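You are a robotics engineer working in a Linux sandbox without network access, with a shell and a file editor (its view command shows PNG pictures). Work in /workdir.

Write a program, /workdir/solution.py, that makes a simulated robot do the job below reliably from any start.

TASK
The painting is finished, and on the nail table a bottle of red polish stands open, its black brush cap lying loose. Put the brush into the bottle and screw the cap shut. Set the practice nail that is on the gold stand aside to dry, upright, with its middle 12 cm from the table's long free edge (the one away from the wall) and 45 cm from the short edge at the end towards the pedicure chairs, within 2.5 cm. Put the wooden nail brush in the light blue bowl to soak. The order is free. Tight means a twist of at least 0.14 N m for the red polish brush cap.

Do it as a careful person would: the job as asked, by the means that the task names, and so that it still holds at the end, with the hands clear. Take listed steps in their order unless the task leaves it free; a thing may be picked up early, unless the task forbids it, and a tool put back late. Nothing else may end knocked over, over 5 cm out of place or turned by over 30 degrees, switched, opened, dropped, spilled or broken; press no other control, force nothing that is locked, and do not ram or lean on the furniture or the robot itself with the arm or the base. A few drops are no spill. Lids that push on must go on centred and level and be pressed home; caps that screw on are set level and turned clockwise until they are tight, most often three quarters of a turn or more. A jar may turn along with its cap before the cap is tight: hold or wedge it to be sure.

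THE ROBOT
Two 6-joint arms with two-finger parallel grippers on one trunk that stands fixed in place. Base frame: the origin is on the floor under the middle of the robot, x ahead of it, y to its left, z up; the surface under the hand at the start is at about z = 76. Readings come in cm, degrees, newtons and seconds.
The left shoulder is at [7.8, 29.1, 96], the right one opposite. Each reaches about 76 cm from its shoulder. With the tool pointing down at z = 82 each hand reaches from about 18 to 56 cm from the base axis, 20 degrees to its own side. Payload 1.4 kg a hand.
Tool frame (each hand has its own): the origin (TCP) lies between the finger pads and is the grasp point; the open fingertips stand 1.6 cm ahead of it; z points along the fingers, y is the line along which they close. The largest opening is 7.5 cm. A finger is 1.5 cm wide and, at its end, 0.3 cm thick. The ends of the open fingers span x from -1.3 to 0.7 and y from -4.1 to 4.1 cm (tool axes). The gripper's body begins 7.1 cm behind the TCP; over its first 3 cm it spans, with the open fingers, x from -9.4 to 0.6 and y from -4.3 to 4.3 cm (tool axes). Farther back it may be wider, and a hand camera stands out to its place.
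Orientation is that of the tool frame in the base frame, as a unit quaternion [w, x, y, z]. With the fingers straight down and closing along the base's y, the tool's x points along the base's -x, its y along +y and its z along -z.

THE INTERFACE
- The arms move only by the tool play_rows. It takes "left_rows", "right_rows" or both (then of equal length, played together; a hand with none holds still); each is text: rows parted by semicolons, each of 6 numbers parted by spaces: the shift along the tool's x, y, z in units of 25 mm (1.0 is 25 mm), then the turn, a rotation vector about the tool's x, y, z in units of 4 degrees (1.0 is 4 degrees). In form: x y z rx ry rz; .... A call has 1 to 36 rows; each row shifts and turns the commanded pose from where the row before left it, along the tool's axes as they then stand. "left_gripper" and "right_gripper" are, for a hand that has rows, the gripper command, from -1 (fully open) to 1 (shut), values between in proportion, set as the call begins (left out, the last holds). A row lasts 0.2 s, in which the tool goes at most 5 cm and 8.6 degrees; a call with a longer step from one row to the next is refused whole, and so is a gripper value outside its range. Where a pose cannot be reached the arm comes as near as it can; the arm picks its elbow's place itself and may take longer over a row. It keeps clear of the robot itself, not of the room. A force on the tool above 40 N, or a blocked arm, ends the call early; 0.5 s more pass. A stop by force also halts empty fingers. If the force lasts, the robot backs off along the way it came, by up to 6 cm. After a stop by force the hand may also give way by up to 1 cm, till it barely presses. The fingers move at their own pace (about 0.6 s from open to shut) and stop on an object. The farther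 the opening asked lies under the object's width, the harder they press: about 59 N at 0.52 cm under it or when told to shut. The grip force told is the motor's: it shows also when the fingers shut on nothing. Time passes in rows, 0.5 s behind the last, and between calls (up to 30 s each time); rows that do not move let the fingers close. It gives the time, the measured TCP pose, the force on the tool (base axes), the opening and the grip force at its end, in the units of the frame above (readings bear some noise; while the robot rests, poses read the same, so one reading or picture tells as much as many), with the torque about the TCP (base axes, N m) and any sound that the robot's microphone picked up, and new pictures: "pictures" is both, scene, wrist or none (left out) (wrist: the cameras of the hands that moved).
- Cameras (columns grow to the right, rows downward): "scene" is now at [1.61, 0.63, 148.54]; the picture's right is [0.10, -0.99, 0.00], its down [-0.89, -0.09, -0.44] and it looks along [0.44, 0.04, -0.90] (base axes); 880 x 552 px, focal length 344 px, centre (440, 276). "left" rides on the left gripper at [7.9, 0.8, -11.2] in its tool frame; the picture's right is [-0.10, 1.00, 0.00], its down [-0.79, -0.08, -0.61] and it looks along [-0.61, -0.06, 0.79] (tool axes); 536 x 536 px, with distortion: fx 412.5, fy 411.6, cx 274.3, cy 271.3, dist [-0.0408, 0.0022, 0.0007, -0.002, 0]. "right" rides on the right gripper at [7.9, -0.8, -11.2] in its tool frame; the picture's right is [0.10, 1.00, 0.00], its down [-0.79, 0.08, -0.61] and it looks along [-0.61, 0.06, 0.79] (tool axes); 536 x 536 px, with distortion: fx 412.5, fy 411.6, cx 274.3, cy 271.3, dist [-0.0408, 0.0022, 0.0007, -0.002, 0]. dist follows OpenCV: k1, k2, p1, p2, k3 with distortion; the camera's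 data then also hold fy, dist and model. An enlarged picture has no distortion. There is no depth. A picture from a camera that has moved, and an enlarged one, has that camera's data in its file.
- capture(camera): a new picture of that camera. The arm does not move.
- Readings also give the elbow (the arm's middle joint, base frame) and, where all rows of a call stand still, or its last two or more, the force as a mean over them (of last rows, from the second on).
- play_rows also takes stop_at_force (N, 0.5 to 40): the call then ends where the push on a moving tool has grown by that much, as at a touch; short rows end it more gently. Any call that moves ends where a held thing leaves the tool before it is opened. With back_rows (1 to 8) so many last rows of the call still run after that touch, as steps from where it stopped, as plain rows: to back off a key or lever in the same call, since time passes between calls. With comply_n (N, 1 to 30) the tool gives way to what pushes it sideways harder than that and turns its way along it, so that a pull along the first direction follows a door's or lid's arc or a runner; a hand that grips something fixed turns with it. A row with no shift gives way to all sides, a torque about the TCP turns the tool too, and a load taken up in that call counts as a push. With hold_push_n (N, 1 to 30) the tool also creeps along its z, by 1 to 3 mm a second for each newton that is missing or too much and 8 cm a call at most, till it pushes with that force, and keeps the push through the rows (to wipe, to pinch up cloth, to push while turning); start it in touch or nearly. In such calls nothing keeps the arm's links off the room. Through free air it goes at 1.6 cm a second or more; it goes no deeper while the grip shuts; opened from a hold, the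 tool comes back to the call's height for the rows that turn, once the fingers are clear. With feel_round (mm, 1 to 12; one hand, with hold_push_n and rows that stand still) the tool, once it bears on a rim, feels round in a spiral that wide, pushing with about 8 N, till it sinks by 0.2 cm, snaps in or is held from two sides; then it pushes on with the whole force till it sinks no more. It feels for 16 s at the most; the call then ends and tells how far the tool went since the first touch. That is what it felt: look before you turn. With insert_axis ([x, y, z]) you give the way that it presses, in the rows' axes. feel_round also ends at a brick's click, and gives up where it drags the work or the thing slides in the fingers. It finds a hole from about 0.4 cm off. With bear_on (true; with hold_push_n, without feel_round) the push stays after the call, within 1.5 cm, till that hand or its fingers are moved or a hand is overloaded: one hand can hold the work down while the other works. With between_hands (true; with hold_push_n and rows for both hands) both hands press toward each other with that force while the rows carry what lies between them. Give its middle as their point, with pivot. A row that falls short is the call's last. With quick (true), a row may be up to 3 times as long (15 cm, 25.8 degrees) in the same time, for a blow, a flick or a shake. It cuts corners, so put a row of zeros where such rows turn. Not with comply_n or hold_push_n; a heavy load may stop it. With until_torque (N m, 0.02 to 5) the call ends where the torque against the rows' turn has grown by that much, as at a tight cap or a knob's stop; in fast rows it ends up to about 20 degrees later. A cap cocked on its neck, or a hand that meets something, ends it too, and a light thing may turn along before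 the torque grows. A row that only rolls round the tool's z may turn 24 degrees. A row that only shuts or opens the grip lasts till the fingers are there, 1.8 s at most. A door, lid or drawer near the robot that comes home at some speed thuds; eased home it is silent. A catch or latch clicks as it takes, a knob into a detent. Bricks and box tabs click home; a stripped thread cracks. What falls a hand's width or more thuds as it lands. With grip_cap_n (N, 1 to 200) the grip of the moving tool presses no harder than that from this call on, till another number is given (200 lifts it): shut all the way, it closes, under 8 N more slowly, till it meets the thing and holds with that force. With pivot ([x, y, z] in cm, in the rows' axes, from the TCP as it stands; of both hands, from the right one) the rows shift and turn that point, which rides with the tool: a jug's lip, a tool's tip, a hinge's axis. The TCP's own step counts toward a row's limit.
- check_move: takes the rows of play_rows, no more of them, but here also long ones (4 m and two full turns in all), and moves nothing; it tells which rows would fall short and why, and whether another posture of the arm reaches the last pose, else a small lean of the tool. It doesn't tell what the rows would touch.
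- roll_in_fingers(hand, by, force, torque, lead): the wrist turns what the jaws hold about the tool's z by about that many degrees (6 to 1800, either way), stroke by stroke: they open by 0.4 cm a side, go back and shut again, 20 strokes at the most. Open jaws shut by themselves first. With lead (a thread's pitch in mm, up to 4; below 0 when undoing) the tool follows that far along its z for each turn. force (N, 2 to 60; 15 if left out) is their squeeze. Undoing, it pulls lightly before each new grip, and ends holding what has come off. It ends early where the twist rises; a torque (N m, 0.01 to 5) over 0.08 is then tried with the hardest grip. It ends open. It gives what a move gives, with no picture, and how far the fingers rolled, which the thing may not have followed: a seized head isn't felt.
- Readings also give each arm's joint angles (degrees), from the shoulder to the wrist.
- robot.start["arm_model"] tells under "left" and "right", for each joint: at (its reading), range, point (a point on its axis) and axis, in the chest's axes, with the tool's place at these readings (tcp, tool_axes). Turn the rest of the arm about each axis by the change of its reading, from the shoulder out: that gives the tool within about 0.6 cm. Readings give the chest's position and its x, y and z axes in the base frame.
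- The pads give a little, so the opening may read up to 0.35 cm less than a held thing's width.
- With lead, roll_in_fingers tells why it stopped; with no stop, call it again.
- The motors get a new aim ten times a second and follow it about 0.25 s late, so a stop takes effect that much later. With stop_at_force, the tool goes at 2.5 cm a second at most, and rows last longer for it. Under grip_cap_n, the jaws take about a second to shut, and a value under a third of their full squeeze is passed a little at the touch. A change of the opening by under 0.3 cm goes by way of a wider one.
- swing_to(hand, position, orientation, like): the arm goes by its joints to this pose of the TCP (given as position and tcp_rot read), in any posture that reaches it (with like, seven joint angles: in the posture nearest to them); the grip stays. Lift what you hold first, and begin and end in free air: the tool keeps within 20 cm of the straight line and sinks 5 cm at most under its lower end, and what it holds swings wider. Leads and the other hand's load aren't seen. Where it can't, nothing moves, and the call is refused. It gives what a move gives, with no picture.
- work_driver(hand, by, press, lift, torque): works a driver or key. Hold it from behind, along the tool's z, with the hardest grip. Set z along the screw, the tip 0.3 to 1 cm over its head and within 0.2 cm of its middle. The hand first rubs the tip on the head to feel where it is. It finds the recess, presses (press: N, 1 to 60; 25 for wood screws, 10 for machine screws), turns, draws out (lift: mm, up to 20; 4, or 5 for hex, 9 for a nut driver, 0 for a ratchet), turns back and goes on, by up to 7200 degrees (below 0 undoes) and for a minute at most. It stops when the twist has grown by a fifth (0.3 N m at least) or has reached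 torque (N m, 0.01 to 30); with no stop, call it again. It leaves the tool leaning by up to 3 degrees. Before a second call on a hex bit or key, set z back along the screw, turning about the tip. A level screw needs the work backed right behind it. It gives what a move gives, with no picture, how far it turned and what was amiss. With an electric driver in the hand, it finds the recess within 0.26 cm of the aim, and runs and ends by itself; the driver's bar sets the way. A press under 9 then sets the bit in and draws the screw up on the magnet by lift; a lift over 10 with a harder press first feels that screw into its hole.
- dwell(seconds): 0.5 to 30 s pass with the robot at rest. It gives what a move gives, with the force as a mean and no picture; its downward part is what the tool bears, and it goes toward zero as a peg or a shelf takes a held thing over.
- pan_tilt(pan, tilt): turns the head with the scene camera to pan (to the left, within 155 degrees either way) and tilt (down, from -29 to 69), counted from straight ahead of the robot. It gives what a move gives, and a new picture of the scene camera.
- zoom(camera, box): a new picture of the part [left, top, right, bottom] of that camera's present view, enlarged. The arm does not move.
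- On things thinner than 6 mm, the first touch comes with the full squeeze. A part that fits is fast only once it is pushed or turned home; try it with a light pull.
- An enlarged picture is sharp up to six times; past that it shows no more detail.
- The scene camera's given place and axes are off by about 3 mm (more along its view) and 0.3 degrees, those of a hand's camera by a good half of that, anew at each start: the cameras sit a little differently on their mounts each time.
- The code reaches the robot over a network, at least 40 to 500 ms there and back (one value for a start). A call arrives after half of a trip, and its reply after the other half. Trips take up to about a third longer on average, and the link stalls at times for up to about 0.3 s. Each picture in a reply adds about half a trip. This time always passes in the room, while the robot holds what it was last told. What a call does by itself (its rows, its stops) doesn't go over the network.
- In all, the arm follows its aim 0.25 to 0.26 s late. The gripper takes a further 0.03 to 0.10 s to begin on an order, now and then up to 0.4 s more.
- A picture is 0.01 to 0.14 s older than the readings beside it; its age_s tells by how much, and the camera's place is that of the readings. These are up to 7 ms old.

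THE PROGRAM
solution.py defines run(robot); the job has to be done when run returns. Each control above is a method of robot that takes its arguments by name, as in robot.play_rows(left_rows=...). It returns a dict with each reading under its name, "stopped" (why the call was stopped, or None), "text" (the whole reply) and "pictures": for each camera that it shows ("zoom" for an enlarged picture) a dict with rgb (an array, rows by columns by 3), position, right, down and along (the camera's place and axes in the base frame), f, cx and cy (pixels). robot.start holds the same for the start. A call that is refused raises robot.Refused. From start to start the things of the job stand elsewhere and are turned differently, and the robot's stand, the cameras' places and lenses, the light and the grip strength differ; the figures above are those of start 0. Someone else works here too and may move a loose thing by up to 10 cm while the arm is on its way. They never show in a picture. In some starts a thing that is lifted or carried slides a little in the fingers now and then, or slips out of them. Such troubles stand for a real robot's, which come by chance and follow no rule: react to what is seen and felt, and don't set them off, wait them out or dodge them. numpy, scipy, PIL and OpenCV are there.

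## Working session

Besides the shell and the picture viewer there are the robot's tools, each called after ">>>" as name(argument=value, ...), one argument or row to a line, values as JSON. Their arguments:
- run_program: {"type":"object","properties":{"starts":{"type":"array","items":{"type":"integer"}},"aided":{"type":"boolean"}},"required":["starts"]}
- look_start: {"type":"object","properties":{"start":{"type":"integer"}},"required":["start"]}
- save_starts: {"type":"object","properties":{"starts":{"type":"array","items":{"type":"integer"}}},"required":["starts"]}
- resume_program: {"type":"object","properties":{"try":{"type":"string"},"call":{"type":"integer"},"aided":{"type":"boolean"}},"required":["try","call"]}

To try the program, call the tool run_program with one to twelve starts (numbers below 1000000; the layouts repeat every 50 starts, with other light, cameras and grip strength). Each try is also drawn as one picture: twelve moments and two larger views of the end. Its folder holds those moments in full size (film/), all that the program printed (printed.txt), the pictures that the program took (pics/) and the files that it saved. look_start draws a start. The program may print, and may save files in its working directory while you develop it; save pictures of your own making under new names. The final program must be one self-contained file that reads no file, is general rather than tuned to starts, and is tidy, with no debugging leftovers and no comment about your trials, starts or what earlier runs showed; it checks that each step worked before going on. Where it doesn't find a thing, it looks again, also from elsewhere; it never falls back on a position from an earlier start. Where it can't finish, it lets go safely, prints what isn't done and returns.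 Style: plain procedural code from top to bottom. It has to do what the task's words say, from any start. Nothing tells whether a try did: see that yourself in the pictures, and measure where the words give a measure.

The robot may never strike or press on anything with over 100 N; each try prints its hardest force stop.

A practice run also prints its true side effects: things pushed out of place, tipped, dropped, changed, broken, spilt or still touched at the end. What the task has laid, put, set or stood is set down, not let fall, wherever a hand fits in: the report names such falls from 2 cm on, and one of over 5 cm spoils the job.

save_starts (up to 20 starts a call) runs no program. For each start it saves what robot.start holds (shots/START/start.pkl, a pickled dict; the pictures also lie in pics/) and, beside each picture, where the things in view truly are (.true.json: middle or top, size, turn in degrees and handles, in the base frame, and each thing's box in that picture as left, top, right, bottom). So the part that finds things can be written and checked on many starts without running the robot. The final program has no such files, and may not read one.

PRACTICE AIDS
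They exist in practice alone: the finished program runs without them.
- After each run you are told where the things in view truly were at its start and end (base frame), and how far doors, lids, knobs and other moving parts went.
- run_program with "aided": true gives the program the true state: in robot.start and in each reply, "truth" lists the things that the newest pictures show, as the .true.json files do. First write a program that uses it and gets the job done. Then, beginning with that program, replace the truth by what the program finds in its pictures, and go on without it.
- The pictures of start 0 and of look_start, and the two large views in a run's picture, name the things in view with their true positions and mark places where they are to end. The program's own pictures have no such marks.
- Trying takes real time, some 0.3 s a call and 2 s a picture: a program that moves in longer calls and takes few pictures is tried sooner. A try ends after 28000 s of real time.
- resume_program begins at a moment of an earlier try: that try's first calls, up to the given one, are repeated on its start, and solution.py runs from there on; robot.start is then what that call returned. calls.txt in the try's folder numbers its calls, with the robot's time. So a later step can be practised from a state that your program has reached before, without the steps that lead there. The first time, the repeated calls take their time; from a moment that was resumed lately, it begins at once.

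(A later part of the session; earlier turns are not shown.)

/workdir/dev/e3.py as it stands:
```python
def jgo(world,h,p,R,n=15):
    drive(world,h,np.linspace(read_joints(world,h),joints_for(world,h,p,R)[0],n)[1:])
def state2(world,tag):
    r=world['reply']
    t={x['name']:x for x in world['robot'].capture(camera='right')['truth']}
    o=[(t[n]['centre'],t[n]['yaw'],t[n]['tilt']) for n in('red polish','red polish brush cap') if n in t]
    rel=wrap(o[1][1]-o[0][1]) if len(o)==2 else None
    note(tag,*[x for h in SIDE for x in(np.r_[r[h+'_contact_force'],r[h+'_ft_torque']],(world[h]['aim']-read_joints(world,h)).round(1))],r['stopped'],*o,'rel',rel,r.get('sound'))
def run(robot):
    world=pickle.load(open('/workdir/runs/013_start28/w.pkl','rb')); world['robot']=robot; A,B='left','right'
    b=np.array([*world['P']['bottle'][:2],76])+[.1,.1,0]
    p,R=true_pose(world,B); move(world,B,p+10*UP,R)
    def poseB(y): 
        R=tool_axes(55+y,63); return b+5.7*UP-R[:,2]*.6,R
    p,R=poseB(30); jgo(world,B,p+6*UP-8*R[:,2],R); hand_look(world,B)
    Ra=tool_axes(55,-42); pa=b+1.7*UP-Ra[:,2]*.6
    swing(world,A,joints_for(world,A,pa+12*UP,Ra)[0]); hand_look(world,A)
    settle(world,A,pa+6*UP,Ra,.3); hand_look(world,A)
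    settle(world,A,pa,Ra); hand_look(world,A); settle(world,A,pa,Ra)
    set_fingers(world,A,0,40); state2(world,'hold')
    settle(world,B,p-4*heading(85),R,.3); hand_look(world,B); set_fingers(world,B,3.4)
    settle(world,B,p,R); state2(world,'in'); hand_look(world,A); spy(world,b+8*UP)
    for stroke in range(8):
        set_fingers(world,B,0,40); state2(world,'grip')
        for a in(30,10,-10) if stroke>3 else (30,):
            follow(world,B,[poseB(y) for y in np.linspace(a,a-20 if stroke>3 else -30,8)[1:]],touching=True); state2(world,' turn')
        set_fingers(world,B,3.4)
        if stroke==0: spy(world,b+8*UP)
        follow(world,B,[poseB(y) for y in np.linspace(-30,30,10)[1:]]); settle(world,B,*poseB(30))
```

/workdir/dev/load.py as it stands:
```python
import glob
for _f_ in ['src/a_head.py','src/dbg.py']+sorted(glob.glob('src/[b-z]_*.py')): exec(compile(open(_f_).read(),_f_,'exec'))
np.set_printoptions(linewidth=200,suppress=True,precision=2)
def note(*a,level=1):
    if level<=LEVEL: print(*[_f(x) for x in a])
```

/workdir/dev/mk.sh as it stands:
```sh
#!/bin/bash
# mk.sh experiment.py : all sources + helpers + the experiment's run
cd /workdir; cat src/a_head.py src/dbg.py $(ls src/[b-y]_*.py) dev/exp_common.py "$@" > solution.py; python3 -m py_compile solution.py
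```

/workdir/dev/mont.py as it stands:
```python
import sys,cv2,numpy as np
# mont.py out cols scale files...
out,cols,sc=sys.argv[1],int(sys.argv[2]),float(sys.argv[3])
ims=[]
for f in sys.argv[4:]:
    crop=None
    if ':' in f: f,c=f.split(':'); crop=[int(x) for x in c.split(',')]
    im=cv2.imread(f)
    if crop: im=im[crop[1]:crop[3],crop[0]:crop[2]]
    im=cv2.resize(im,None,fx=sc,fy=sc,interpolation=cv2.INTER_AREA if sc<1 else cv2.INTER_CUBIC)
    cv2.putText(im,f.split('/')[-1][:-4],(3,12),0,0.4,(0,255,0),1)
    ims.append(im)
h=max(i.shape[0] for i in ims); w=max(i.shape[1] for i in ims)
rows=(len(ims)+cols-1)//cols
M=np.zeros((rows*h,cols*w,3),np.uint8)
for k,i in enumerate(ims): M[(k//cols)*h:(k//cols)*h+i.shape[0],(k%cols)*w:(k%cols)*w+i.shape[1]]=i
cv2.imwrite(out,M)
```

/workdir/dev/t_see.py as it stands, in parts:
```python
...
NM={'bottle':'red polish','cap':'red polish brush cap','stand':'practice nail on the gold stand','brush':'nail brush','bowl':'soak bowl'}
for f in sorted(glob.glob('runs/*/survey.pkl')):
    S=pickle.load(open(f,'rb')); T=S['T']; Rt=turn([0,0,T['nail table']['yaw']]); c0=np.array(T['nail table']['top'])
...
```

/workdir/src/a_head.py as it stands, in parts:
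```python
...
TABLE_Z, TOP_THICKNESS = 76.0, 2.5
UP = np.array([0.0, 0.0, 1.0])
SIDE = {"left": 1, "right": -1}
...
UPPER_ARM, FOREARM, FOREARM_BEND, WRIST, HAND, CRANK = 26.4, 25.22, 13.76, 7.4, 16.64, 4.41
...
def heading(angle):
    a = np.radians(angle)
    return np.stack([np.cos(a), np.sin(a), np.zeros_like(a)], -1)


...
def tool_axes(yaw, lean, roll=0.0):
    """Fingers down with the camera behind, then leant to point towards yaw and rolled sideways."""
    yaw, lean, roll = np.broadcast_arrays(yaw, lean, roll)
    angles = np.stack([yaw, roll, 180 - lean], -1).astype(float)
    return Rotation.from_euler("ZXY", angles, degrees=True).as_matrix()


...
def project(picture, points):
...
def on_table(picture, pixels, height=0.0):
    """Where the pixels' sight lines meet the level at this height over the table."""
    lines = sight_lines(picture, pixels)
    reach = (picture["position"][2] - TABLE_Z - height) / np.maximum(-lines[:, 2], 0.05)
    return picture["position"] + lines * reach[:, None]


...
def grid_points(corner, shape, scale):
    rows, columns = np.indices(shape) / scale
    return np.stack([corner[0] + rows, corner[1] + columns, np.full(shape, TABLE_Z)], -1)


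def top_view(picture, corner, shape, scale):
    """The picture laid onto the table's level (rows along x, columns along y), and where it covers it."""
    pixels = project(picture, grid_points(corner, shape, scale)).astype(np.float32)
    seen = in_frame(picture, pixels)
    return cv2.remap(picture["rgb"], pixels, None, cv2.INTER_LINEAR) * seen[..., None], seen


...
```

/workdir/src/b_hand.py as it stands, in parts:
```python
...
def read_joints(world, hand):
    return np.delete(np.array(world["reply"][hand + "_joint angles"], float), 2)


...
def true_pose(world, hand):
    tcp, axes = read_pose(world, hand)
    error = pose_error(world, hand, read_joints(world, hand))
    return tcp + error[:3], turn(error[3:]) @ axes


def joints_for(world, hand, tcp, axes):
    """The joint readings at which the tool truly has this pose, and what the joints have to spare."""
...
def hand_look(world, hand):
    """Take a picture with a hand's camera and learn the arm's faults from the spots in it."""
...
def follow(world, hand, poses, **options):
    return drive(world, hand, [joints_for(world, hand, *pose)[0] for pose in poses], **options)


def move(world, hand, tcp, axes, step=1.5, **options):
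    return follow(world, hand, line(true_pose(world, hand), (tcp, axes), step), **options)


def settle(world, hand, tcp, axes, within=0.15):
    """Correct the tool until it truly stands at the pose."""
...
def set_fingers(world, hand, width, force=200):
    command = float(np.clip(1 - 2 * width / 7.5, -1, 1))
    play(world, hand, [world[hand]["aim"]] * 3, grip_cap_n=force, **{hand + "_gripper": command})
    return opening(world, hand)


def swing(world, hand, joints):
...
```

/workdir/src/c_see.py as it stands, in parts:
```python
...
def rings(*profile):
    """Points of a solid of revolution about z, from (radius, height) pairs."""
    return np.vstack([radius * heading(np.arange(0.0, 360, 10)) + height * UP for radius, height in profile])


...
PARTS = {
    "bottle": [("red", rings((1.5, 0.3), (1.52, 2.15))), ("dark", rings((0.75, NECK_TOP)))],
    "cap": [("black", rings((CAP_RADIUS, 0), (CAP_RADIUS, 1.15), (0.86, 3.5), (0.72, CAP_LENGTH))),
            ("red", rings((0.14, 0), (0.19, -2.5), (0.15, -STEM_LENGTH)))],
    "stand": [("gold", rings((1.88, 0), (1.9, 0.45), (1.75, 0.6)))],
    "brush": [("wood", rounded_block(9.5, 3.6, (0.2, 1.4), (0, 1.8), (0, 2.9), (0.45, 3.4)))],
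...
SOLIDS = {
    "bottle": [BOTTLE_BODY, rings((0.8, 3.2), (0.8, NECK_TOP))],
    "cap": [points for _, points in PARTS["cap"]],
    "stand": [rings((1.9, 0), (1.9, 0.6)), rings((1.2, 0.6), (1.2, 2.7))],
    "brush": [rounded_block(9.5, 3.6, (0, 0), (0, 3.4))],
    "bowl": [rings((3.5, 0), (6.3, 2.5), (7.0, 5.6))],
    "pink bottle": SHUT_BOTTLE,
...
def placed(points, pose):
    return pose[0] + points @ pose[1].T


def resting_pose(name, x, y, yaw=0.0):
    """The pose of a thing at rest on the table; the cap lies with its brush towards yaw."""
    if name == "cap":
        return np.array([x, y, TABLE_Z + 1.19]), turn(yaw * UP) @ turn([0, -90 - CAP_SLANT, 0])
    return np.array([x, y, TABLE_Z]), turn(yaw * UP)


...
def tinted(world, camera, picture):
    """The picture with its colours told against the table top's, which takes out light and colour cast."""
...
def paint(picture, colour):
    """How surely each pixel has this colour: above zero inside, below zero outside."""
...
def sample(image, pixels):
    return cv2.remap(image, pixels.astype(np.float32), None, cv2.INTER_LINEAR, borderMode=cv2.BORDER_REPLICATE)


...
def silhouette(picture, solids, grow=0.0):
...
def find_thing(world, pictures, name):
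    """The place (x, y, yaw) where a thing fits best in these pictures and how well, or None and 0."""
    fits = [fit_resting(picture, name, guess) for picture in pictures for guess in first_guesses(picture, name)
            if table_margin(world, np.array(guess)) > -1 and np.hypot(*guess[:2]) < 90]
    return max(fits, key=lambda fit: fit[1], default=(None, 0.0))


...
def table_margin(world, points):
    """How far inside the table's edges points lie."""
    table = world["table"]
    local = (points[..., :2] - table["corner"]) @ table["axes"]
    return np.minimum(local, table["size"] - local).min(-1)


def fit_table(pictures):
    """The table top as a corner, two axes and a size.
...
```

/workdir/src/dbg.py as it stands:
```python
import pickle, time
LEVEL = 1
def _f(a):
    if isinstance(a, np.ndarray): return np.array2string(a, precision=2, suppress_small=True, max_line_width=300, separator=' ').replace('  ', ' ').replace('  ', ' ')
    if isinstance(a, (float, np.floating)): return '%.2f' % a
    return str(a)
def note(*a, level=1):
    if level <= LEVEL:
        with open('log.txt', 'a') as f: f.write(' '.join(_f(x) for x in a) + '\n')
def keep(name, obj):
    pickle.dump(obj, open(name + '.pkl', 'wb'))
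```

```bash
cd /workdir && R=$(ls -d runs/* | tail -1); cat $R/log.txt | cut -c1-260; ls $R/pics/*png | head -14
```

```text
look right 3 3 17.28 [ 0.07 0.13 0.15 0.36 -0.09 0.01] [-0.15 -0.55 0.6 1.51 0.15 -0.23]
look left 6 6 36.64 [-0.06 0.06 0.44 -1.64 -0.34 -0.9 ] [-0.06 0.06 0.44 -1.64 -0.34 -0.9 ]
look left 4 4 30.30 [ 0.03 0.27 -0.02 -0.32 -0.23 0. ] [-0. 0.31 0.42 -1.97 -0.55 -0.89]
hold [-0.1 2.5 10.9 1.13 -0.52 0. ] [ 0.6 3.1 1.6 -1.8 0.9 -0.7] [ 2.3 0.4 0.2 -0.08 0.02 -0.05] [-0.1 -0.1 0.1 0. -0.8 -0.6] None ([34.1, -6.3, 78.5], 92.0, 0) ([34.1, -6.3, 80.6], 148.0, 0) rel 56.00 None
in [ 0.7 1.6 10.6 1.05 -0.47 -0.01] [ 0.6 3.1 1.6 -1.9 0.9 -0.7] [-1.4 -2. 0.9 0.01 0.03 0.07] [ 0.1 0.4 -0.6 0.2 0.5 0. ] None ([34.1, -6.3, 78.5], 92.0, 0) ([34.1, -6.3, 80.5], 148.0, 0) rel 56.00 None
grip [ 1.3 2. 11.5 1.08 -0.48 -0.03] [ 0.6 3.1 1.6 -1.9 0.9 -0.6] [-3.7 -1.2 1.2 0.08 -0.1 0.02] [ 0. 0.3 -0.4 -0. -0. -0.1] None ([34.1, -6.3, 78.5], 92.0, 0) ([34.1, -6.3, 80.6], 147.0, 0) rel 55.00 None
 turn [ 0.4 1.5 9.6 0.66 -0.31 -0.02] [ 0.5 3.1 1.6 -1.9 1.7 0.2] [ 2.2 1.2 -6.5 0.08 -0.07 0.05] [ 0.3 -0.7 -0.1 -0.2 0.9 -0. ] None ([33.9, -6.4, 78.6], 91.0, 1) ([33.8, -6.4, 80.7], 88.0, 1) rel -3.00 None
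grip [ 0.3 2.1 11.1 1.06 -0.48 -0.08] [ 0.5 3.1 1.6 -1.9 1.6 -0. ] [-2.5 -0.6 0.3 0.02 -0.06 -0.05] [-0.3 0.6 -0.5 0.4 -0.2 -0.3] None ([33.9, -6.4, 78.6], 91.0, 1) ([33.9, -6.4, 80.7], 88.0, 1) rel -3.00 None
 turn [ 2.7 0.6 10.9 1.05 -0.39 -0.31] [ 0.3 3.1 1.5 -1.6 2.3 -0. ] [ 3. -0.8 -6.6 0.08 -0.12 0.11] [ 0.2 -0.7 0.2 -0.3 0.2 0.4] None ([33.7, -6.6, 78.8], 91.0, 2) ([33.7, -6.5, 80.8], 28.0, 2) rel -63.00 None
grip [ 2.8 1. 11.6 1.03 -0.42 -0.08] [ 0.3 3.1 1.5 -1.5 2.2 -0.4] [-1.5 -1. 0.8 -0.01 -0.05 -0.01] [-0.4 0.6 -0.4 0.2 -0.5 -0.2] None ([33.8, -6.6, 78.7], 91.0, 1) ([33.8, -6.6, 80.7], 28.0, 2) rel -63.00 None
 turn [ 0.6 1.1 10.5 0.86 -0.33 -0.21] [ 0.2 3.1 1.4 -1.4 2.8 -0.2] [ 3.4 0. -5.2 0.02 -0.16 0.08] [ 0.3 -0.8 0. -0.3 0.4 0.6] None ([33.6, -6.8, 78.9], 91.0, 2) ([33.6, -6.7, 80.8], -32.0, 2) rel -123.00 None
grip [ 0.8 0.1 10.2 1.2 -0.58 -0.1 ] [ 0.2 3.2 1.4 -1.6 1.1 -0.5] [-2.1 -4.2 2.2 -0.04 -0.11 0.02] [ 0.6 0.8 -0.5 -0.5 -1.7 -0. ] None ([33.7, -6.5, 78.5], 91.0, 0) ([33.7, -6.5, 80.5], -24.0, 0) rel -115.00 None
 turn [ 1.2 2.7 10.2 0.83 -0.58 -0.37] [ 0.1 3.2 1.2 -2.1 2.6 1.6] [ 6.1 -0.7 -8. 0.11 0.02 0.08] [ 0.8 -1.1 -0.3 -1.5 -1.7 0.7] None ([33.2, -6.5, 78.9], 89.0, 2) ([33.2, -6.5, 80.8], -84.0, 2) rel -173.00 None
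grip [-0.3 0. 10.8 1.21 -0.55 -0.05] [ 0.2 3.3 1.3 -1.6 1. -0.6] [-1. -1.4 3.2 0.05 -0.05 0. ] [0.2 0.8 0.2 1.4 0.1 0. ] None ([33.7, -6.5, 78.5], 91.0, 0) ([33.7, -6.5, 80.4], -40.0, 0) rel -131.00 None
 turn [-0.1 1.7 10.9 0.78 -0.21 -0.29] [ 0.2 3.3 1.2 -1.8 1.7 0.5] [ 4.8 2.4 -6.2 0.11 -0.05 0.14] [ 0.2 -1.2 0.4 -0. 0.2 0.8] None ([33.5, -6.5, 78.7], 88.0, 3) ([33.4, -6.6, 80.6], -60.0, 3) rel -148.00 None
 turn [ 0.5 1.6 12.3 0.83 -0.62 -0.25] [ 0.1 3.2 1.2 -1.7 2.7 1. ] [ 6.7 1.4 -9.5 0.23 0.11 0.17] [ 0.4 -0.8 0.5 -0.7 -0.4 -0.3] None ([33.3, -6.7, 78.9], 87.0, 3) ([33.2, -6.7, 80.8], -81.0, 3) rel -168.00 None
 turn [-0.1 1.8 11.3 0.84 -0.61 -0.31] [ 0.1 3.2 1.2 -2. 3.2 1.9] [ 3.6 -1.9 -7. 0.29 0.1 0.14] [ 0.7 -0.6 -0.4 -0.5 -0.6 -1. ] None ([33.0, -6.7, 79.0], 87.0, 3) ([33.0, -6.7, 80.9], -102.0, 3) rel 171.00 None
grip [ 0.7 2.8 11.1 1.02 -0.48 -0.07] [ 0.5 3.3 1.2 -1.7 1.3 -0.4] [-1.9 -1.8 0. -0.03 -0.13 -0.1 ] [ 0.2 0.2 -0.4 -1. -2.5 0.1] None ([33.8, -6.3, 78.6], 89.0, 2) ([33.8, -6.4, 80.5], -43.0, 2) rel -132.00 None
 turn [ 0.6 2.9 11.1 1.16 -0.87 -0.03] [ 0.5 3.3 1.2 -1.8 1.4 0.1] [5.3 0.7 0.3 0.03 0.25 0.13] [ 0.4 -1. 0.3 0. -1.6 -0. ] None ([33.7, -6.3, 78.6], 88.0, 3) ([33.7, -6.4, 80.5], -64.0, 3) rel -152.00 None
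 turn [ 0.8 3.6 12.2 1.07 -0.76 -0.35] [ 0.5 3.3 1.2 -2.1 1.7 1.2] [8.5 1.8 0.1 0.07 0.13 0.12] [ 0.7 -1.1 0.9 -1.1 -1.4 0.1] None ([33.5, -6.2, 78.7], 87.0, 2) ([33.5, -6.3, 80.6], -84.0, 3) rel -171.00 None
 turn [ 0. 4. 12.7 0.86 -0.76 -0.39] [ 0.4 3.3 1.2 -2.5 2.3 2.3] [ 5.6 -2.7 -4. 0.27 0.07 0.08] [ 0.8 -0.8 -0.2 -0.1 -2.1 -0.2] None ([33.3, -6.3, 78.8], 86.0, 3) ([33.2, -6.3, 80.7], -104.0, 3) rel 170.00 None
STOP right None ["right hand out of reach, approached as far as the arm can: row 1 (row 1: the arm can't take that pose from this posture; short by 0.0 cm and 3.0 degrees)"]
grip [ 0.5 2.1 10.7 1.17 -0.64 -0.05] [ 0.4 3.3 1.2 -1.8 1. -0.4] [-1.7 -2. 2.3 -0.05 -0.04 -0.1 ] [-2.4 1.8 -0.3 2.9 -2.9 -3.1] None ([33.8, -6.3, 78.5], 87.0, 1) ([33.8, -6.4, 80.4], -59.0, 1) rel -146.00 None
 turn [-0.1 1.8 12.4 0.98 -0.67 -0.11] [ 0.4 3.3 1.2 -1.8 1.7 0.4] [ 6.1 1.5 -5.3 0.09 0.14 0.13] [-2.8 0.4 1.4 -1.8 -3.6 -1.3] None ([33.6, -6.4, 78.7], 86.0, 0) ([33.6, -6.4, 80.6], -79.0, 0) rel -165.00 None
 turn [ 1.3 2.6 11.3 0.96 -0.54 -0.3 ] [ 0.3 3.3 1.1 -2. 2.1 1. ] [ 7.5 2.1 -6.4 0.06 0.16 0.12] [-2.2 0.5 2. -3.1 -2.8 -0.9] None ([33.4, -6.4, 78.8], 85.0, 1) ([33.4, -6.4, 80.7], -99.0, 1) rel 176.00 None
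 turn [-0.9 3.3 11.2 0.73 -0.52 -0.34] [ 0.3 3.3 1.1 -2.1 2.6 1.7] [ 5.4 -2.4 -6.2 0.31 -0.03 0.1 ] [-1.5 0.6 1.5 -3.1 -2.7 -1.5] None ([33.2, -6.4, 78.9], 84.0, 1) ([33.2, -6.4, 80.8], -119.0, 2) rel 157.00 None
grip [-0.3 1. 11.7 1.11 -0.51 -0.06] [ 0.3 3.3 1.2 -1.7 1.1 -0.5] [-1.6 -0.9 2.1 -0.08 -0.03 0. ] [-2.7 1.5 -0.1 0.7 -2.3 -2.6] None ([33.7, -6.4, 78.6], 86.0, 1) ([33.7, -6.5, 80.5], -75.0, 1) rel -161.00 None
 turn [ 0.1 2. 10.7 0.88 -0.39 -0.47] [ 0.3 3.3 1.1 -2.1 2.4 1.4] [ 4.8 0.2 -3.6 0.11 0.02 0.3 ] [-2.6 0.3 0.9 -1.7 -1.6 -0.3] None ([33.2, -6.6, 78.9], 77.0, 4) ([33.0, -6.6, 80.8], -94.0, 4) rel -171.00 None
 turn [-0.7 3. 13.2 0.97 -0.91 -0.32] [ 0.3 3.3 1.1 -2.2 2.7 1.9] [ 8.1 1. -7.4 0.33 0.24 0.21] [-2.3 0.6 2. -3.8 -3.5 -1.4] None ([33.0, -6.6, 78.9], 76.0, 5) ([32.9, -6.7, 80.8], -117.0, 5) rel 167.00 None
 turn [-1.3 4.1 12.7 0.79 -0.9 -0.39] [ 0.2 3.3 1.1 -2.6 3.1 3.2] [ 6.6 -3.2 -4.3 0.37 0.21 0.17] [-1.2 0.6 1.1 -3.3 -3.4 -1.3] None ([32.8, -6.5, 79.1], 75.0, 5) ([32.6, -6.6, 80.9], -138.0, 5) rel 147.00 None
runs/018_start28/pics/064_zoom.png
runs/018_start28/pics/068_right.png
runs/018_start28/pics/070_left.png
runs/018_start28/pics/072_left.png
runs/018_start28/pics/079_left.png
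runs/018_start28/pics/088_right.png
runs/018_start28/pics/091_right.png
runs/018_start28/pics/095_right.png
runs/018_start28/pics/096_left.png
runs/018_start28/pics/097_zoom.png
runs/018_start28/pics/099_right.png
runs/018_start28/pics/102_right.png
runs/018_start28/pics/104_zoom.png
runs/018_start28/pics/109_right.png
```

```bash
cd /workdir && R=$(ls -d runs/* | tail -1); python3 dev/mont.py pics/m.png 3 0.6 $R/pics/{079_left,095_right,096_left,097_zoom,102_right,104_zoom}.png $(ls $R/pics/*png | tail -4| head -3)
```

```text
(no output)
```

View /workdir/pics/m.png

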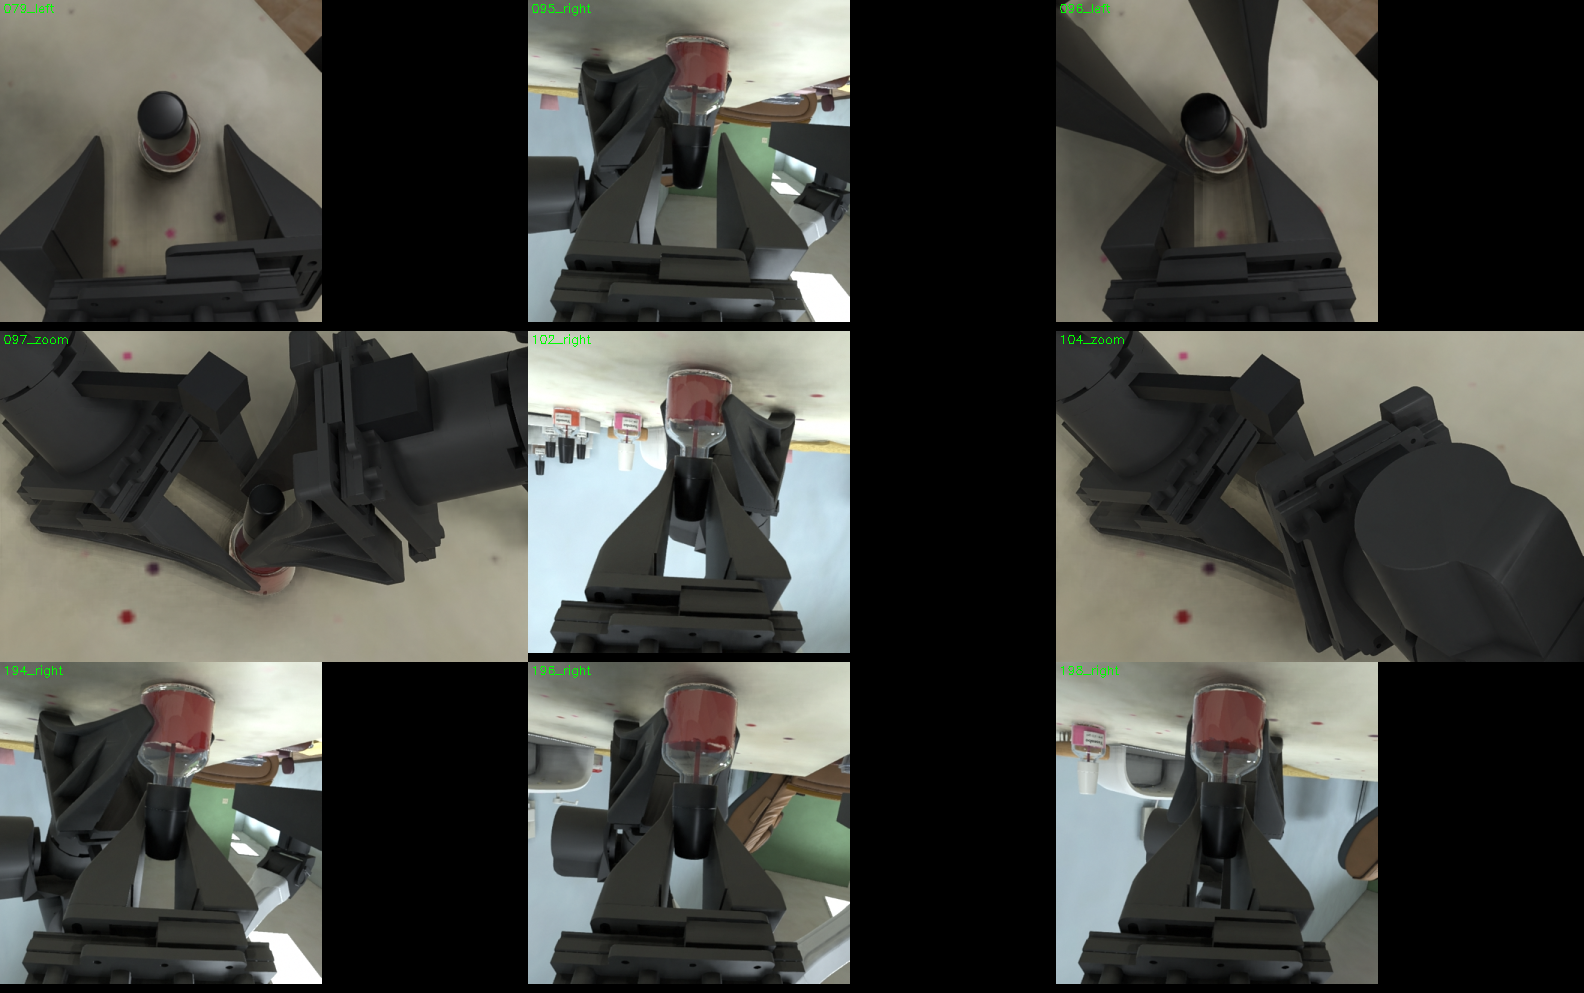

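```bash
cd /workdir && tail -1 runs/016_start28/calls.txt; python3 - <<'EOF'
s=open('dev/e3.py').read()
s=s[:s.index('def run')]+'''
def run(robot):
    world=pickle.load(open('/workdir/runs/013_start28/w.pkl','rb')); world['robot']=robot; A,B='left','right'
    world['reply']=robot.start; world[B]['aim']=read_joints(world,B)+[0.18,-1.09,-0.08,0.05,-0.55,-0.01]
    b=np.array([*world['P']['bottle'][:2],76])+[.3,-.3,0]
    p,R=true_pose(world,B); move(world,B,p+10*UP,R)
    def poseB(y): 
        R=tool_axes(55+y,63); return b+5.6*UP-R[:,2]*.6,R
    p,R=poseB(30); jgo(world,B,p+6*UP-8*R[:,2],R); hand_look(world,B)
    Ra=tool_axes(55,-37); pa=b+1.9*UP-Ra[:,2]*.6
    swing(world,A,joints_for(world,A,pa+12*UP,Ra)[0]); hand_look(world,A)
    settle(world,A,pa+6*UP,Ra,.3); hand_look(world,A)
    settle(world,A,pa,Ra)
    set_fingers(world,A,0); state2(world,'hold')
    settle(world,B,p-4*heading(85),R,.3); hand_look(world,B); set_fingers(world,B,3.4)
    settle(world,B,p,R); state2(world,'in')
    set_fingers(world,B,0); state2(world,'grip')
    for a in range(30,-50,-6):
        follow(world,B,[poseB(y) for y in np.linspace(a,a-6,4)[1:]],touching=True); state2(world,' turn %d'%(36-a))
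        note([l for l in world['reply']['text'].split('\\n') if not l.startswith(('left','right','chest','head','time'))])
'''
open('dev/e4.py','w').write(s)
EOF
dev/mk.sh dev/e4.py
```

```text
114 140.5 s capture
```

>>> resume_program(
  try="016_start28",
  call=114,
  aided=true,
)

```text
start 28: the program ran to its end; ended at 188 s after 46 calls; force stops 0; side effects: polish red is still touched; polish red cap is still touched; picture: runs/019_start28/film.png
truly, at the start (base frame, cm): red polish middle [33.9, -6.3, 78.4], turned 85.0 degrees; practice nail on the gold stand middle [55.9, -21.6, 77.3], turned -172.0 degrees; nail table top [60.5, -12.5, 76.0], turned 0.0 degrees; nail brush middle [63.1, -3.1, 77.7], turned -10.0 degrees; soak bowl middle [40.2, -39.6, 78.8], turned -28.0 degrees; red polish brush cap middle [40.3, -15.1, 77.1], turned 0.0 degrees; practice nail on the grey stand middle [54.7, -28.5, 77.3], turned 0.0 degrees; pink polish brush cap middle [55.0, -5.0, 80.2], turned -90.0 degrees; coral polish brush cap middle [61.0, -12.0, 80.2], turned -70.0 degrees; practice nail on the black stand middle [55.9, -36.0, 77.3], turned 0.0 degrees; pink polish middle [55.0, -5.0, 78.4], turned -90.0 degrees; coral polish middle [61.0, -12.0, 78.4], turned -70.0 degrees; practice nail on the green stand middle [65.0, -25.0, 77.3], turned 0.0 degrees; practice nail on the blue stand middle [67.0, -34.0, 77.3], turned 0.0 degrees
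truly, at the end (base frame, cm): red polish middle [33.4, -6.3, 78.9], turned -60.0 degrees; practice nail on the gold stand middle [55.9, -21.6, 77.3], turned -172.0 degrees; nail table top [60.5, -12.5, 76.0], turned 0.0 degrees; nail brush middle [63.1, -3.1, 77.7], turned -10.0 degrees; soak bowl middle [40.2, -39.6, 78.8], turned -28.0 degrees; red polish brush cap middle [33.5, -6.2, 80.7], turned -5.0 degrees; pink polish middle [55.0, -5.0, 78.4], turned -90.0 degrees; pink polish brush cap middle [55.0, -5.0, 80.2], turned -90.0 degrees; coral polish middle [61.0, -12.0, 78.4], turned -70.0 degrees; coral polish brush cap middle [61.0, -12.0, 80.2], turned -70.0 degrees; practice nail on the grey stand middle [54.7, -28.5, 77.3], turned 0.0 degrees; practice nail on the green stand middle [65.0, -25.0, 77.3], turned 0.0 degrees; practice nail on the black stand middle [55.9, -36.0, 77.3], turned 0.0 degrees; white buffer block middle [75.0, -8.0, 77.2], turned 25.0 degrees; nail lamp key middle [71.0, 15.0, 85.9], slid to -0.0 (shut 0.0, open 0.2); practice nail on the blue stand middle [67.0, -34.0, 77.3], turned 0.0 degrees
truly, parts that move: nail lamp key slides from 0 (shut) to 2 (open) mm: -0 at the start, -0 to -0 on the way, -0 at the end
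```

```bash
cd /workdir && R=$(ls -d runs/* | tail -1); cat $R/log.txt | grep -v '^\[\]' | cut -c1-260
```

```text
look right 4 4 24.06 [ 0.08 0.17 0.1 0.42 -0.03 0.06] [-0.13 -0.51 0.56 1.58 0.2 -0.22]
look left 7 7 44.57 [-0.17 0.03 0.4 -1.65 -0.29 -1.08] [-0.17 0.03 0.4 -1.65 -0.29 -1.08]
look left 5 5 38.67 [ 0.07 0.25 -0.03 -0.33 -0.13 -0.02] [-0.08 0.26 0.37 -1.98 -0.39 -1.11]
hold [-1.7 1.3 2.1 0.03 -0.04 -0.01] [ 0.1 0.5 0.1 0. 0.2 -0.1] [ 2. -0.1 0.6 -0.07 0.07 -0.06] [-0.3 -0.6 0.3 0.2 -0.7 -0.6] None ([34.4, -6.7, 78.5], -41.0, 0) ([34.4, -6.7, 80.3], 28.0, 0) rel 69.00 None
in [-2.2 1.6 2. 0.06 -0.06 -0.05] [ 0.1 0.5 0.1 0. 0.2 -0.1] [-2.7 -1.5 1.6 -0.01 0.06 0.09] [ 0.1 0.2 -0.1 -0.4 0.3 -0. ] None ([34.4, -6.7, 78.5], -41.0, 0) ([34.4, -6.7, 80.3], 28.0, 0) rel 69.00 None
grip [-2. 1.5 2.2 -0.01 -0.05 0.01] [ 0.1 0.5 0.1 0. 0.2 -0.1] [-2.3 -2.1 1.2 -0.03 0.01 0.01] [ 0.1 0.2 -0.1 -0.3 0.3 0.1] None ([34.4, -6.7, 78.5], -41.0, 0) ([34.4, -6.7, 80.3], 28.0, 0) rel 69.00 None
 turn 6 [-1.8 2.5 1.9 0.02 -0.07 -0.16] [0.1 0.5 0.1 0. 0.2 0.5] [ 3.6 -1. -2.5 -0.03 0.1 0.27] [ 0.1 -1. 0.9 -1.2 0.8 1. ] None ([34.3, -6.7, 78.5], -41.0, 0) ([34.3, -6.7, 80.3], 23.0, 0) rel 64.00 None
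 turn 12 [-1.6 0.7 0.9 -0.1 0.01 -0.22] [-0. 0.5 0.1 0. 0.3 0.8] [ 2.2 -1. -5.4 0.19 -0.19 0.35] [ 0.1 -0.8 0.8 -1.4 0.7 1.2] None ([34.2, -6.8, 78.5], -42.0, 0) ([34.2, -6.7, 80.3], 17.0, 0) rel 59.00 None
 turn 18 [-1.1 1.4 1.9 0.05 0. -0.57] [-0. 0.5 0.1 -0.1 0.3 2.1] [ 3. -0.8 -2.3 -0.17 0.05 0.67] [ 0.2 -0.9 0.8 -1.2 1.7 2.5] None ([34.1, -6.7, 78.5], -43.0, 1) ([34.1, -6.7, 80.3], 13.0, 1) rel 56.00 None
 turn 24 [-0.9 0.8 2.3 0.02 -0.1 -0.57] [-0. 0.5 0.1 -0.4 0.4 2.7] [ 4.1 0.9 -5.8 -0.02 -0.06 0.58] [ 0. -0.6 0.5 -1.2 1.2 2. ] None ([33.9, -6.7, 78.5], -49.0, 1) ([33.9, -6.7, 80.3], 6.0, 1) rel 55.00 None
 turn 30 [-0.3 1.7 1.9 -0.09 -0.02 -0.5 ] [-0. 0.5 0.1 -0.6 0.3 2.3] [ 2.7 -1. -2.6 0.09 0.04 0.58] [ 0.3 -0.6 0.4 -1.2 1.7 1.6] None ([33.8, -6.8, 78.5], -55.0, 1) ([33.8, -6.8, 80.3], 1.0, 1) rel 56.00 None
 turn 36 [ 2.5 0.8 0.4 -0.09 0.03 -0.78] [-0.1 0.5 0.1 -0.6 0.4 3.7] [ 2.8 -2.6 0. -0.08 0.13 0.89] [ 0.3 -0.3 0.3 -1.4 2.5 2.9] None ([33.6, -6.8, 78.5], -59.0, 2) ([33.6, -6.7, 80.3], -3.0, 2) rel 56.00 None
 turn 42 [ 1.9 2.1 2.3 -0.02 -0.09 -0.78] [-0. 0.5 0.1 -0.6 0.4 3.9] [ 1.9 -3.2 2.7 -0.09 0.13 0.87] [ 0.2 0.1 0.3 -1.3 2.5 3. ] None ([33.6, -6.7, 78.5], -59.0, 2) ([33.6, -6.7, 80.3], -3.0, 2) rel 56.00 None
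 turn 48 [ 1.2 1.9 2.6 -0.05 0.01 -0.87] [-0. 0.5 0.1 -0.6 0.4 4.2] [ 0.7 -3.4 0. 0.01 -0.01 0.97] [ 0.2 0. 0.2 -0.3 2.8 3.4] None ([33.6, -6.7, 78.5], -59.0, 2) ([33.6, -6.7, 80.3], -4.0, 2) rel 55.00 None
 turn 54 [ 1.1 1.3 1.6 -0.06 -0.02 -0.87] [-0. 0.5 0.1 -0.6 0.4 4.4] [ 1.2 -4.3 -3.1 0.08 0. 1.18] [ 0.3 0.1 -0.3 0.3 3.3 3.7] None ([33.6, -6.7, 78.5], -60.0, 2) ([33.6, -6.6, 80.3], -5.0, 2) rel 55.00 None
 turn 60 [ 2.1 1. 1.9 -0.24 0.13 -0.91] [-0. 0.5 0.1 -0.7 0.5 4.5] [-0.6 -4.7 0. 0.25 -0.23 0.96] [ 0.3 0.3 -0.2 0.4 3.1 3.3] None ([33.5, -6.7, 78.5], -60.0, 2) ([33.5, -6.6, 80.3], -5.0, 2) rel 55.00 None
 turn 66 [ 1.4 1.3 1.7 -0.52 0.47 -0.99] [-0. 0.5 -0.1 -1.2 0.8 4.8] [-0.5 -6. -0.4 0.5 -0.6 1.11] [-0.1 0.2 -0.7 1.6 2.7 2.8] None ([33.3, -6.6, 78.5], -61.0, 2) ([33.3, -6.5, 80.3], -5.0, 2) rel 56.00 None
 turn 72 [ 1.9 3.4 1.3 -0.72 0.79 -1.26] [ 0.3 0.5 -0.1 -1.6 1.4 4.9] [-0.8 -6. -3. 0.6 -0.92 1.26] [ 0.2 0.4 -0.6 1.9 3.1 3. ] None ([33.3, -6.4, 78.7], -61.0, 2) ([33.4, -6.3, 80.5], -6.0, 2) rel 55.00 None
 turn 78 [ 1.8 3.9 0.7 -0.74 0.79 -1.12] [ 0.4 0.5 -0.2 -1.8 1.9 4.6] [-2.4 -7.3 1.5 0.65 -0.83 1.2 ] [-0.3 0.6 -0.9 2. 1.8 2.1] None ([33.3, -6.4, 78.8], -60.0, 3) ([33.4, -6.3, 80.6], -5.0, 3) rel 55.00 None
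 turn 84 [ 2.3 4.3 1.9 -0.8 1.24 -1.3 ] [ 0.6 0.4 -0.2 -2.1 2.2 4. ] [-3.7 -7.8 0.9 0.7 -1.2 1.37] [-0.3 0.7 -0.7 2. 1.3 1.5] None ([33.4, -6.3, 78.9], -60.0, 3) ([33.5, -6.2, 80.7], -5.0, 3) rel 55.00 None
```

```bash
cd /workdir && python3 - <<'EOF'
exec(open('dev/load.py').read())
S=pickle.load(open('shots/0/start.pkl','rb')); p=S['pictures']['scene']
for h in(12,13.3): print(on_table(p,[[165,483],[235,337],[690,380],[735,550]],h))
W=pickle.load(open('runs/013_start28/w.pkl','rb'))
pic=tinted(W,'right',W['out'][0][0]) if 'right' in W['tints'] else None
print(W['tints'])
EOF
python3 dev/mont.py pics/m.png 2 1 runs/010_start20/pics/00[3-7]_scene.png
```

```text
[[ -7.49  41.54  88.  ]
 [ 15.53  39.25  88.  ]
 [ 16.03 -40.86  88.  ]
 [ -7.21 -42.03  88.  ]]
[[ -7.29  40.66  89.3 ]
 [ 15.23  38.42  89.3 ]
 [ 15.73 -39.97  89.3 ]
 [ -7.02 -41.11  89.3 ]]
{'scene': array([ 0.02, -0.12,  5.12], dtype=float32)}
```

View /workdir/pics/m.png

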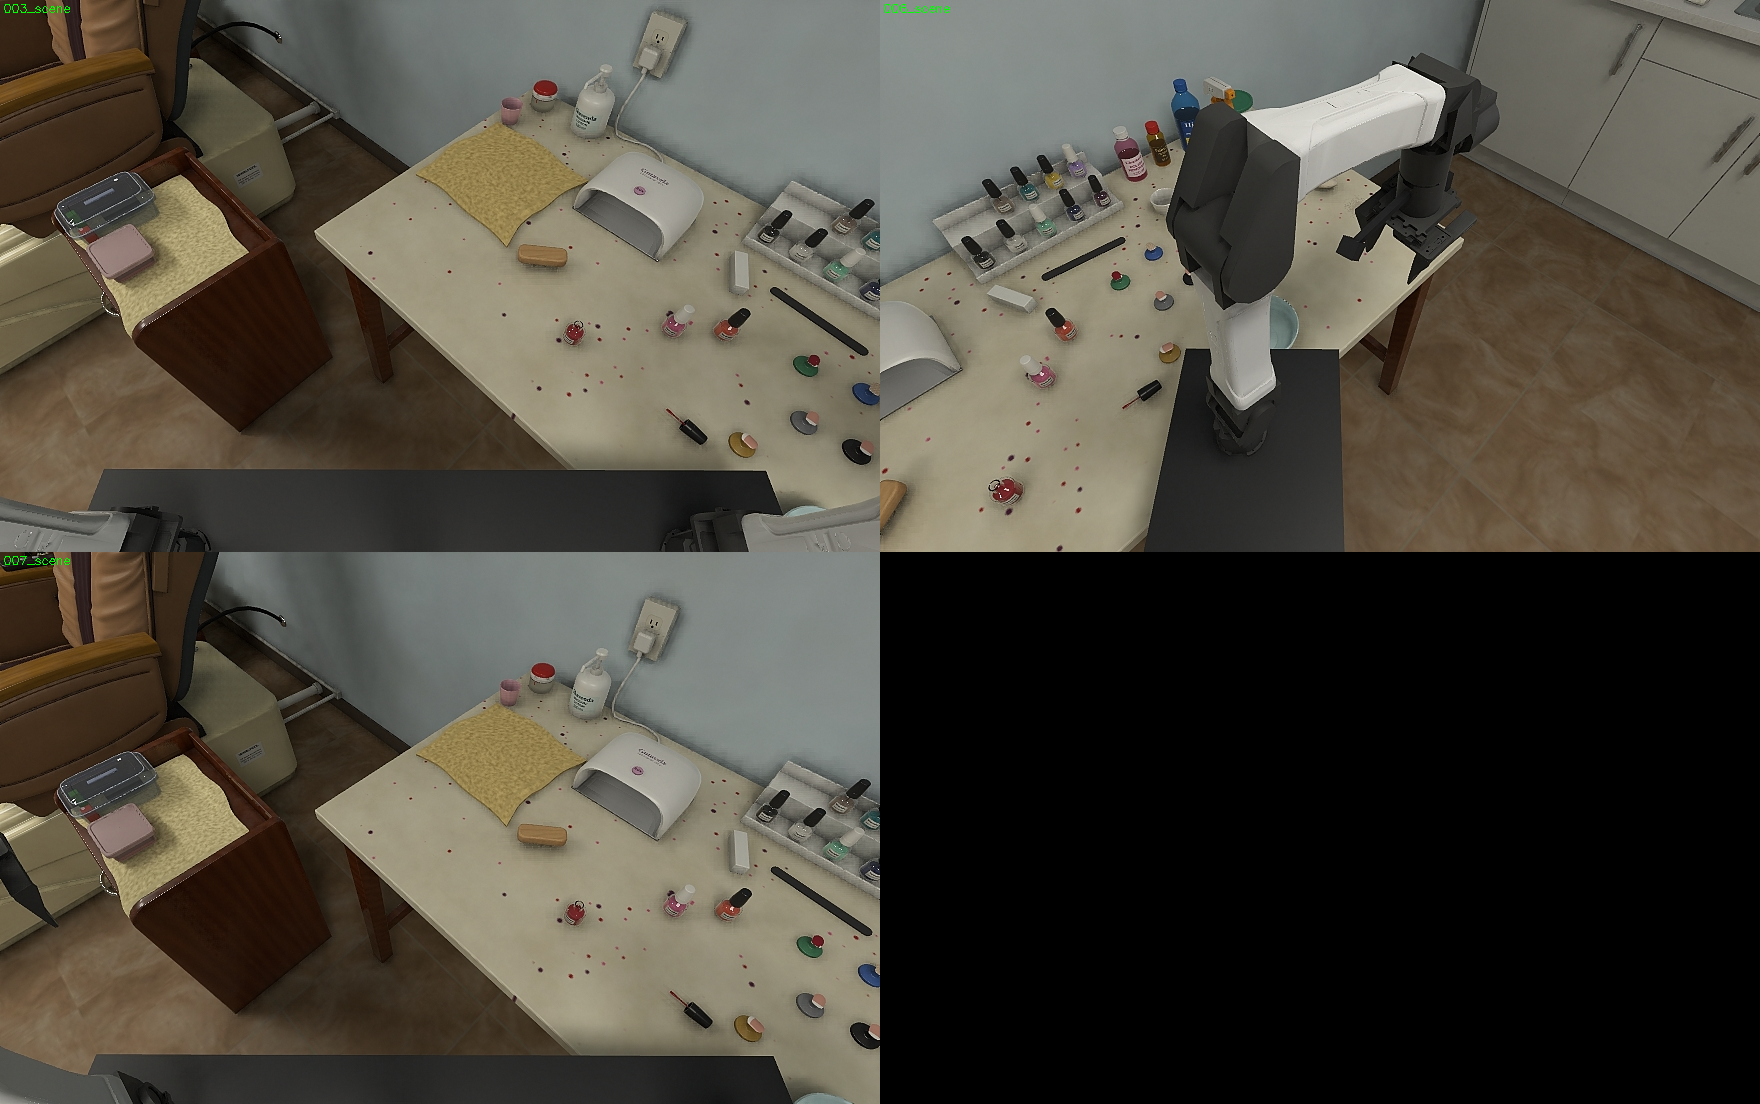

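```bash
cd /workdir && cat > src/d_map.py <<'EOF'
# ---------------------------------------------------------------- what is in the way

CELL, MAP_CORNER, MAP_SHAPE, MAP_LEVELS = 0.5, np.array([-40.0, -115.0]), (270, 460), 36
PLATE = ((-8.0, -41.0), (16.0, 41.0), 13.5)  # the robot's own mounting plate: two corners and its height
# A finger's cross-sections in the tool frame: z, its least x, and its thickness.
FINGER = np.array([(-7.1, -9.6, 2.8), (-5.7, -9.6, 2.6), (-4, -5.2, 2.3), (-2, -3.5, 1.5), (0, -2, 0.75), (1.6, -0.7, 0.3)])


def cell_of(points):
    return np.clip(np.round((points[..., :2] - MAP_CORNER) / CELL), 0, np.array(MAP_SHAPE) - 1).astype(np.int32)


def solids_of(name, place):
    return [placed(points, resting_pose(name, *place)) for points in SOLIDS[name]]


def clutter_heights(world, views):
    """How high anything but the known things may stand on each cell, judged by what it hides of the table."""
    ground = grid_points(MAP_CORNER, MAP_SHAPE, 1 / CELL)
    masks = []
    for view in views:
        hidden = (paint(view, "table") < 0) & (paint(view, "towel") < 0)
        for name, place in world["things"].items():
            hidden &= ~silhouette(view, solids_of(name, place), 0.7)
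        masks.append(ndimage.binary_opening(ndimage.binary_closing(hidden), iterations=2).astype(np.float32))
    heights, blocked = np.zeros(MAP_SHAPE), table_margin(world, ground) > 1.5
    for level in range(28):
        for view, mask in zip(views, masks):
            blocked &= sample(mask, project(view, ground + level * CELL * UP)) > 0.5
        heights += CELL * blocked
    labels, count = ndimage.label(heights > 0)
    index = np.arange(count + 1)
    areas = ndimage.sum(heights > 0, labels, index) * CELL ** 2
    eye = views[0]["position"]
    steepness = (eye[2] - TABLE_Z) / np.maximum(np.linalg.norm(ground[..., :2] - eye[:2], axis=2), 1)
    tallest = np.clip(ndimage.maximum(heights, labels, index)[labels] - 2.5 * steepness, 2.8, 11)
    return np.clip(heights + 1, 2.8, tallest) * (areas[labels] > 3)


def stamp(heights, points, height):
    mask = np.zeros(MAP_SHAPE, np.uint8)
    cv2.fillConvexPoly(mask, cv2.convexHull(np.ascontiguousarray(cell_of(points)[:, ::-1])), 1)
    np.maximum(heights, mask * height, out=heights)


def free_space(world, *leave_out):
    """For each level and cell, how far it is to the nearest thing but those named."""
    heights = world["clutter"].copy()
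    (x0, y0), (x1, y1), plate_height = PLATE
    stamp(heights, np.array([[x0, y0], [x0, y1], [x1, y1], [x1, y0]]), plate_height)
    for name, place in world["things"].items():
        if name not in leave_out:
            for points in solids_of(name, place):
                stamp(heights, points, points[:, 2].max() - TABLE_Z)
    aside = CELL * np.array([cv2.distanceTransform((heights <= level * CELL).astype(np.uint8), cv2.DIST_L2, 5)
                             for level in range(MAP_LEVELS)]).clip(0, 40)
    space = aside.copy()
    for above in range(1, 8):
        space[above:] = np.minimum(space[above:], np.hypot(aside[:-above], above * CELL))
    return space - CELL / 2


def clearance(space, points):
    """The least distance of each set of points from the things on the table."""
    cells = cell_of(points)
    levels = np.clip(np.round((points[..., 2] - TABLE_Z) / CELL), 0, MAP_LEVELS - 1).astype(int)
    return space[levels, cells[..., 0], cells[..., 1]].min(-1)


def box_points(x, y, z, step=1.5):
    spans = [np.linspace(a, b, int(np.ceil(abs(b - a) / step)) + 1) for a, b in (x, y, z)]
    points = np.stack(np.meshgrid(*spans), -1).reshape(-1, 3)
    return points[((points == points.min(0)) | (points == points.max(0))).any(1)]


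def hand_points(hand, width):
    """Points on the fingers, the gripper's body, its camera and the wrist, in the tool frame."""
    camera = 0.85 * SIDE[hand]
    parts = [box_points((-9.6, 0.6), (-4.5, 4.5), (-10.1, -7.1), 2.3),
             box_points((7.3, 10.1), (camera - 1.4, camera + 1.4), (-13.7, -10.9)),
             box_points((1, 6), (camera, camera), (-12.4, -12.4)),
             rings((3.3, -13), (5, -16), (5, -20))[::3] - [CRANK, 0, 0]]
    for z in (-7.1, -5.7, -4, -2.6, -1.3, 0, 0.8, 1.6):
        least, thick = np.interp(z, FINGER[:, 0], FINGER[:, 1]), np.interp(z, FINGER[:, 0], FINGER[:, 2])
        parts += [box_points((least, 0.7), (side * width / 2, side * (width / 2 + thick)), (z, z)) for side in (1, -1)]
    return np.vstack(parts)


EOF
python3 - <<'EOF'
s=open('/workdir/src/c_see.py').read()
s=s.replace('''    "bowl": [rings((3.5, 0), (6.3, 2.5), (7.0, 5.6))],''','''    "bowl": [rings((3.5, 0), (6.4, 2.0), (7.1, 5.6))],''')
open('/workdir/src/c_see.py','w').write(s)
EOF
cat > dev/t_map.py <<'EOF'
exec(open('dev/load.py').read())
ims=[]
for f in sorted(glob.glob('runs/*/survey.pkl')):
    S=pickle.load(open(f,'rb'))
    w={'tints':{},'table':None}
    wide=[tinted(w,'scene',r['pictures']['scene']) for r in [S['first'],S['work']]+S['wide']]
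    w['table']=fit_table(wide)
    tiles=[tinted(w,'scene',t['pictures']['zoom']) for t in S['tiles']]
    w['things']={n:p for n in PARTS for p,s in [find_thing(w,tiles,n)] if s>.2}
    t0=time.time(); H=w['clutter']=clutter_heights(w,[wide[1]]); t1=time.time(); sp=free_space(w); print(f,t1-t0,time.time()-t1)
    tv=top_view(wide[1],MAP_CORNER,MAP_SHAPE,2)[0][...,::-1].copy()
    col=cv2.applyColorMap((H/11*255).astype(np.uint8),cv2.COLORMAP_JET)
    tv[H>0]=col[H>0]; k=(sp[0]<0)&(H==0); tv[k&~ndimage.binary_erosion(k)]=(0,255,0)
    tv=tv[60:,60:380][::-1,::-1].copy(); cv2.putText(tv,f.split('/')[1][9:],(3,200),0,.5,(0,255,255)); ims.append(tv)
cv2.imwrite('pics/m.png',cv2.resize(np.vstack([np.hstack(ims[i:i+3]) for i in range(0,15,3)]),None,fx=1.5,fy=1.5,interpolation=cv2.INTER_NEAREST))
print(len(hand_points('left',5)))
EOF
python3 dev/t_map.py | tail -3
```

```text
runs/010_start39/survey.pkl 0.15163230895996094 0.1730198860168457
runs/010_start9/survey.pkl 0.14751052856445312 0.1680006980895996
349
```

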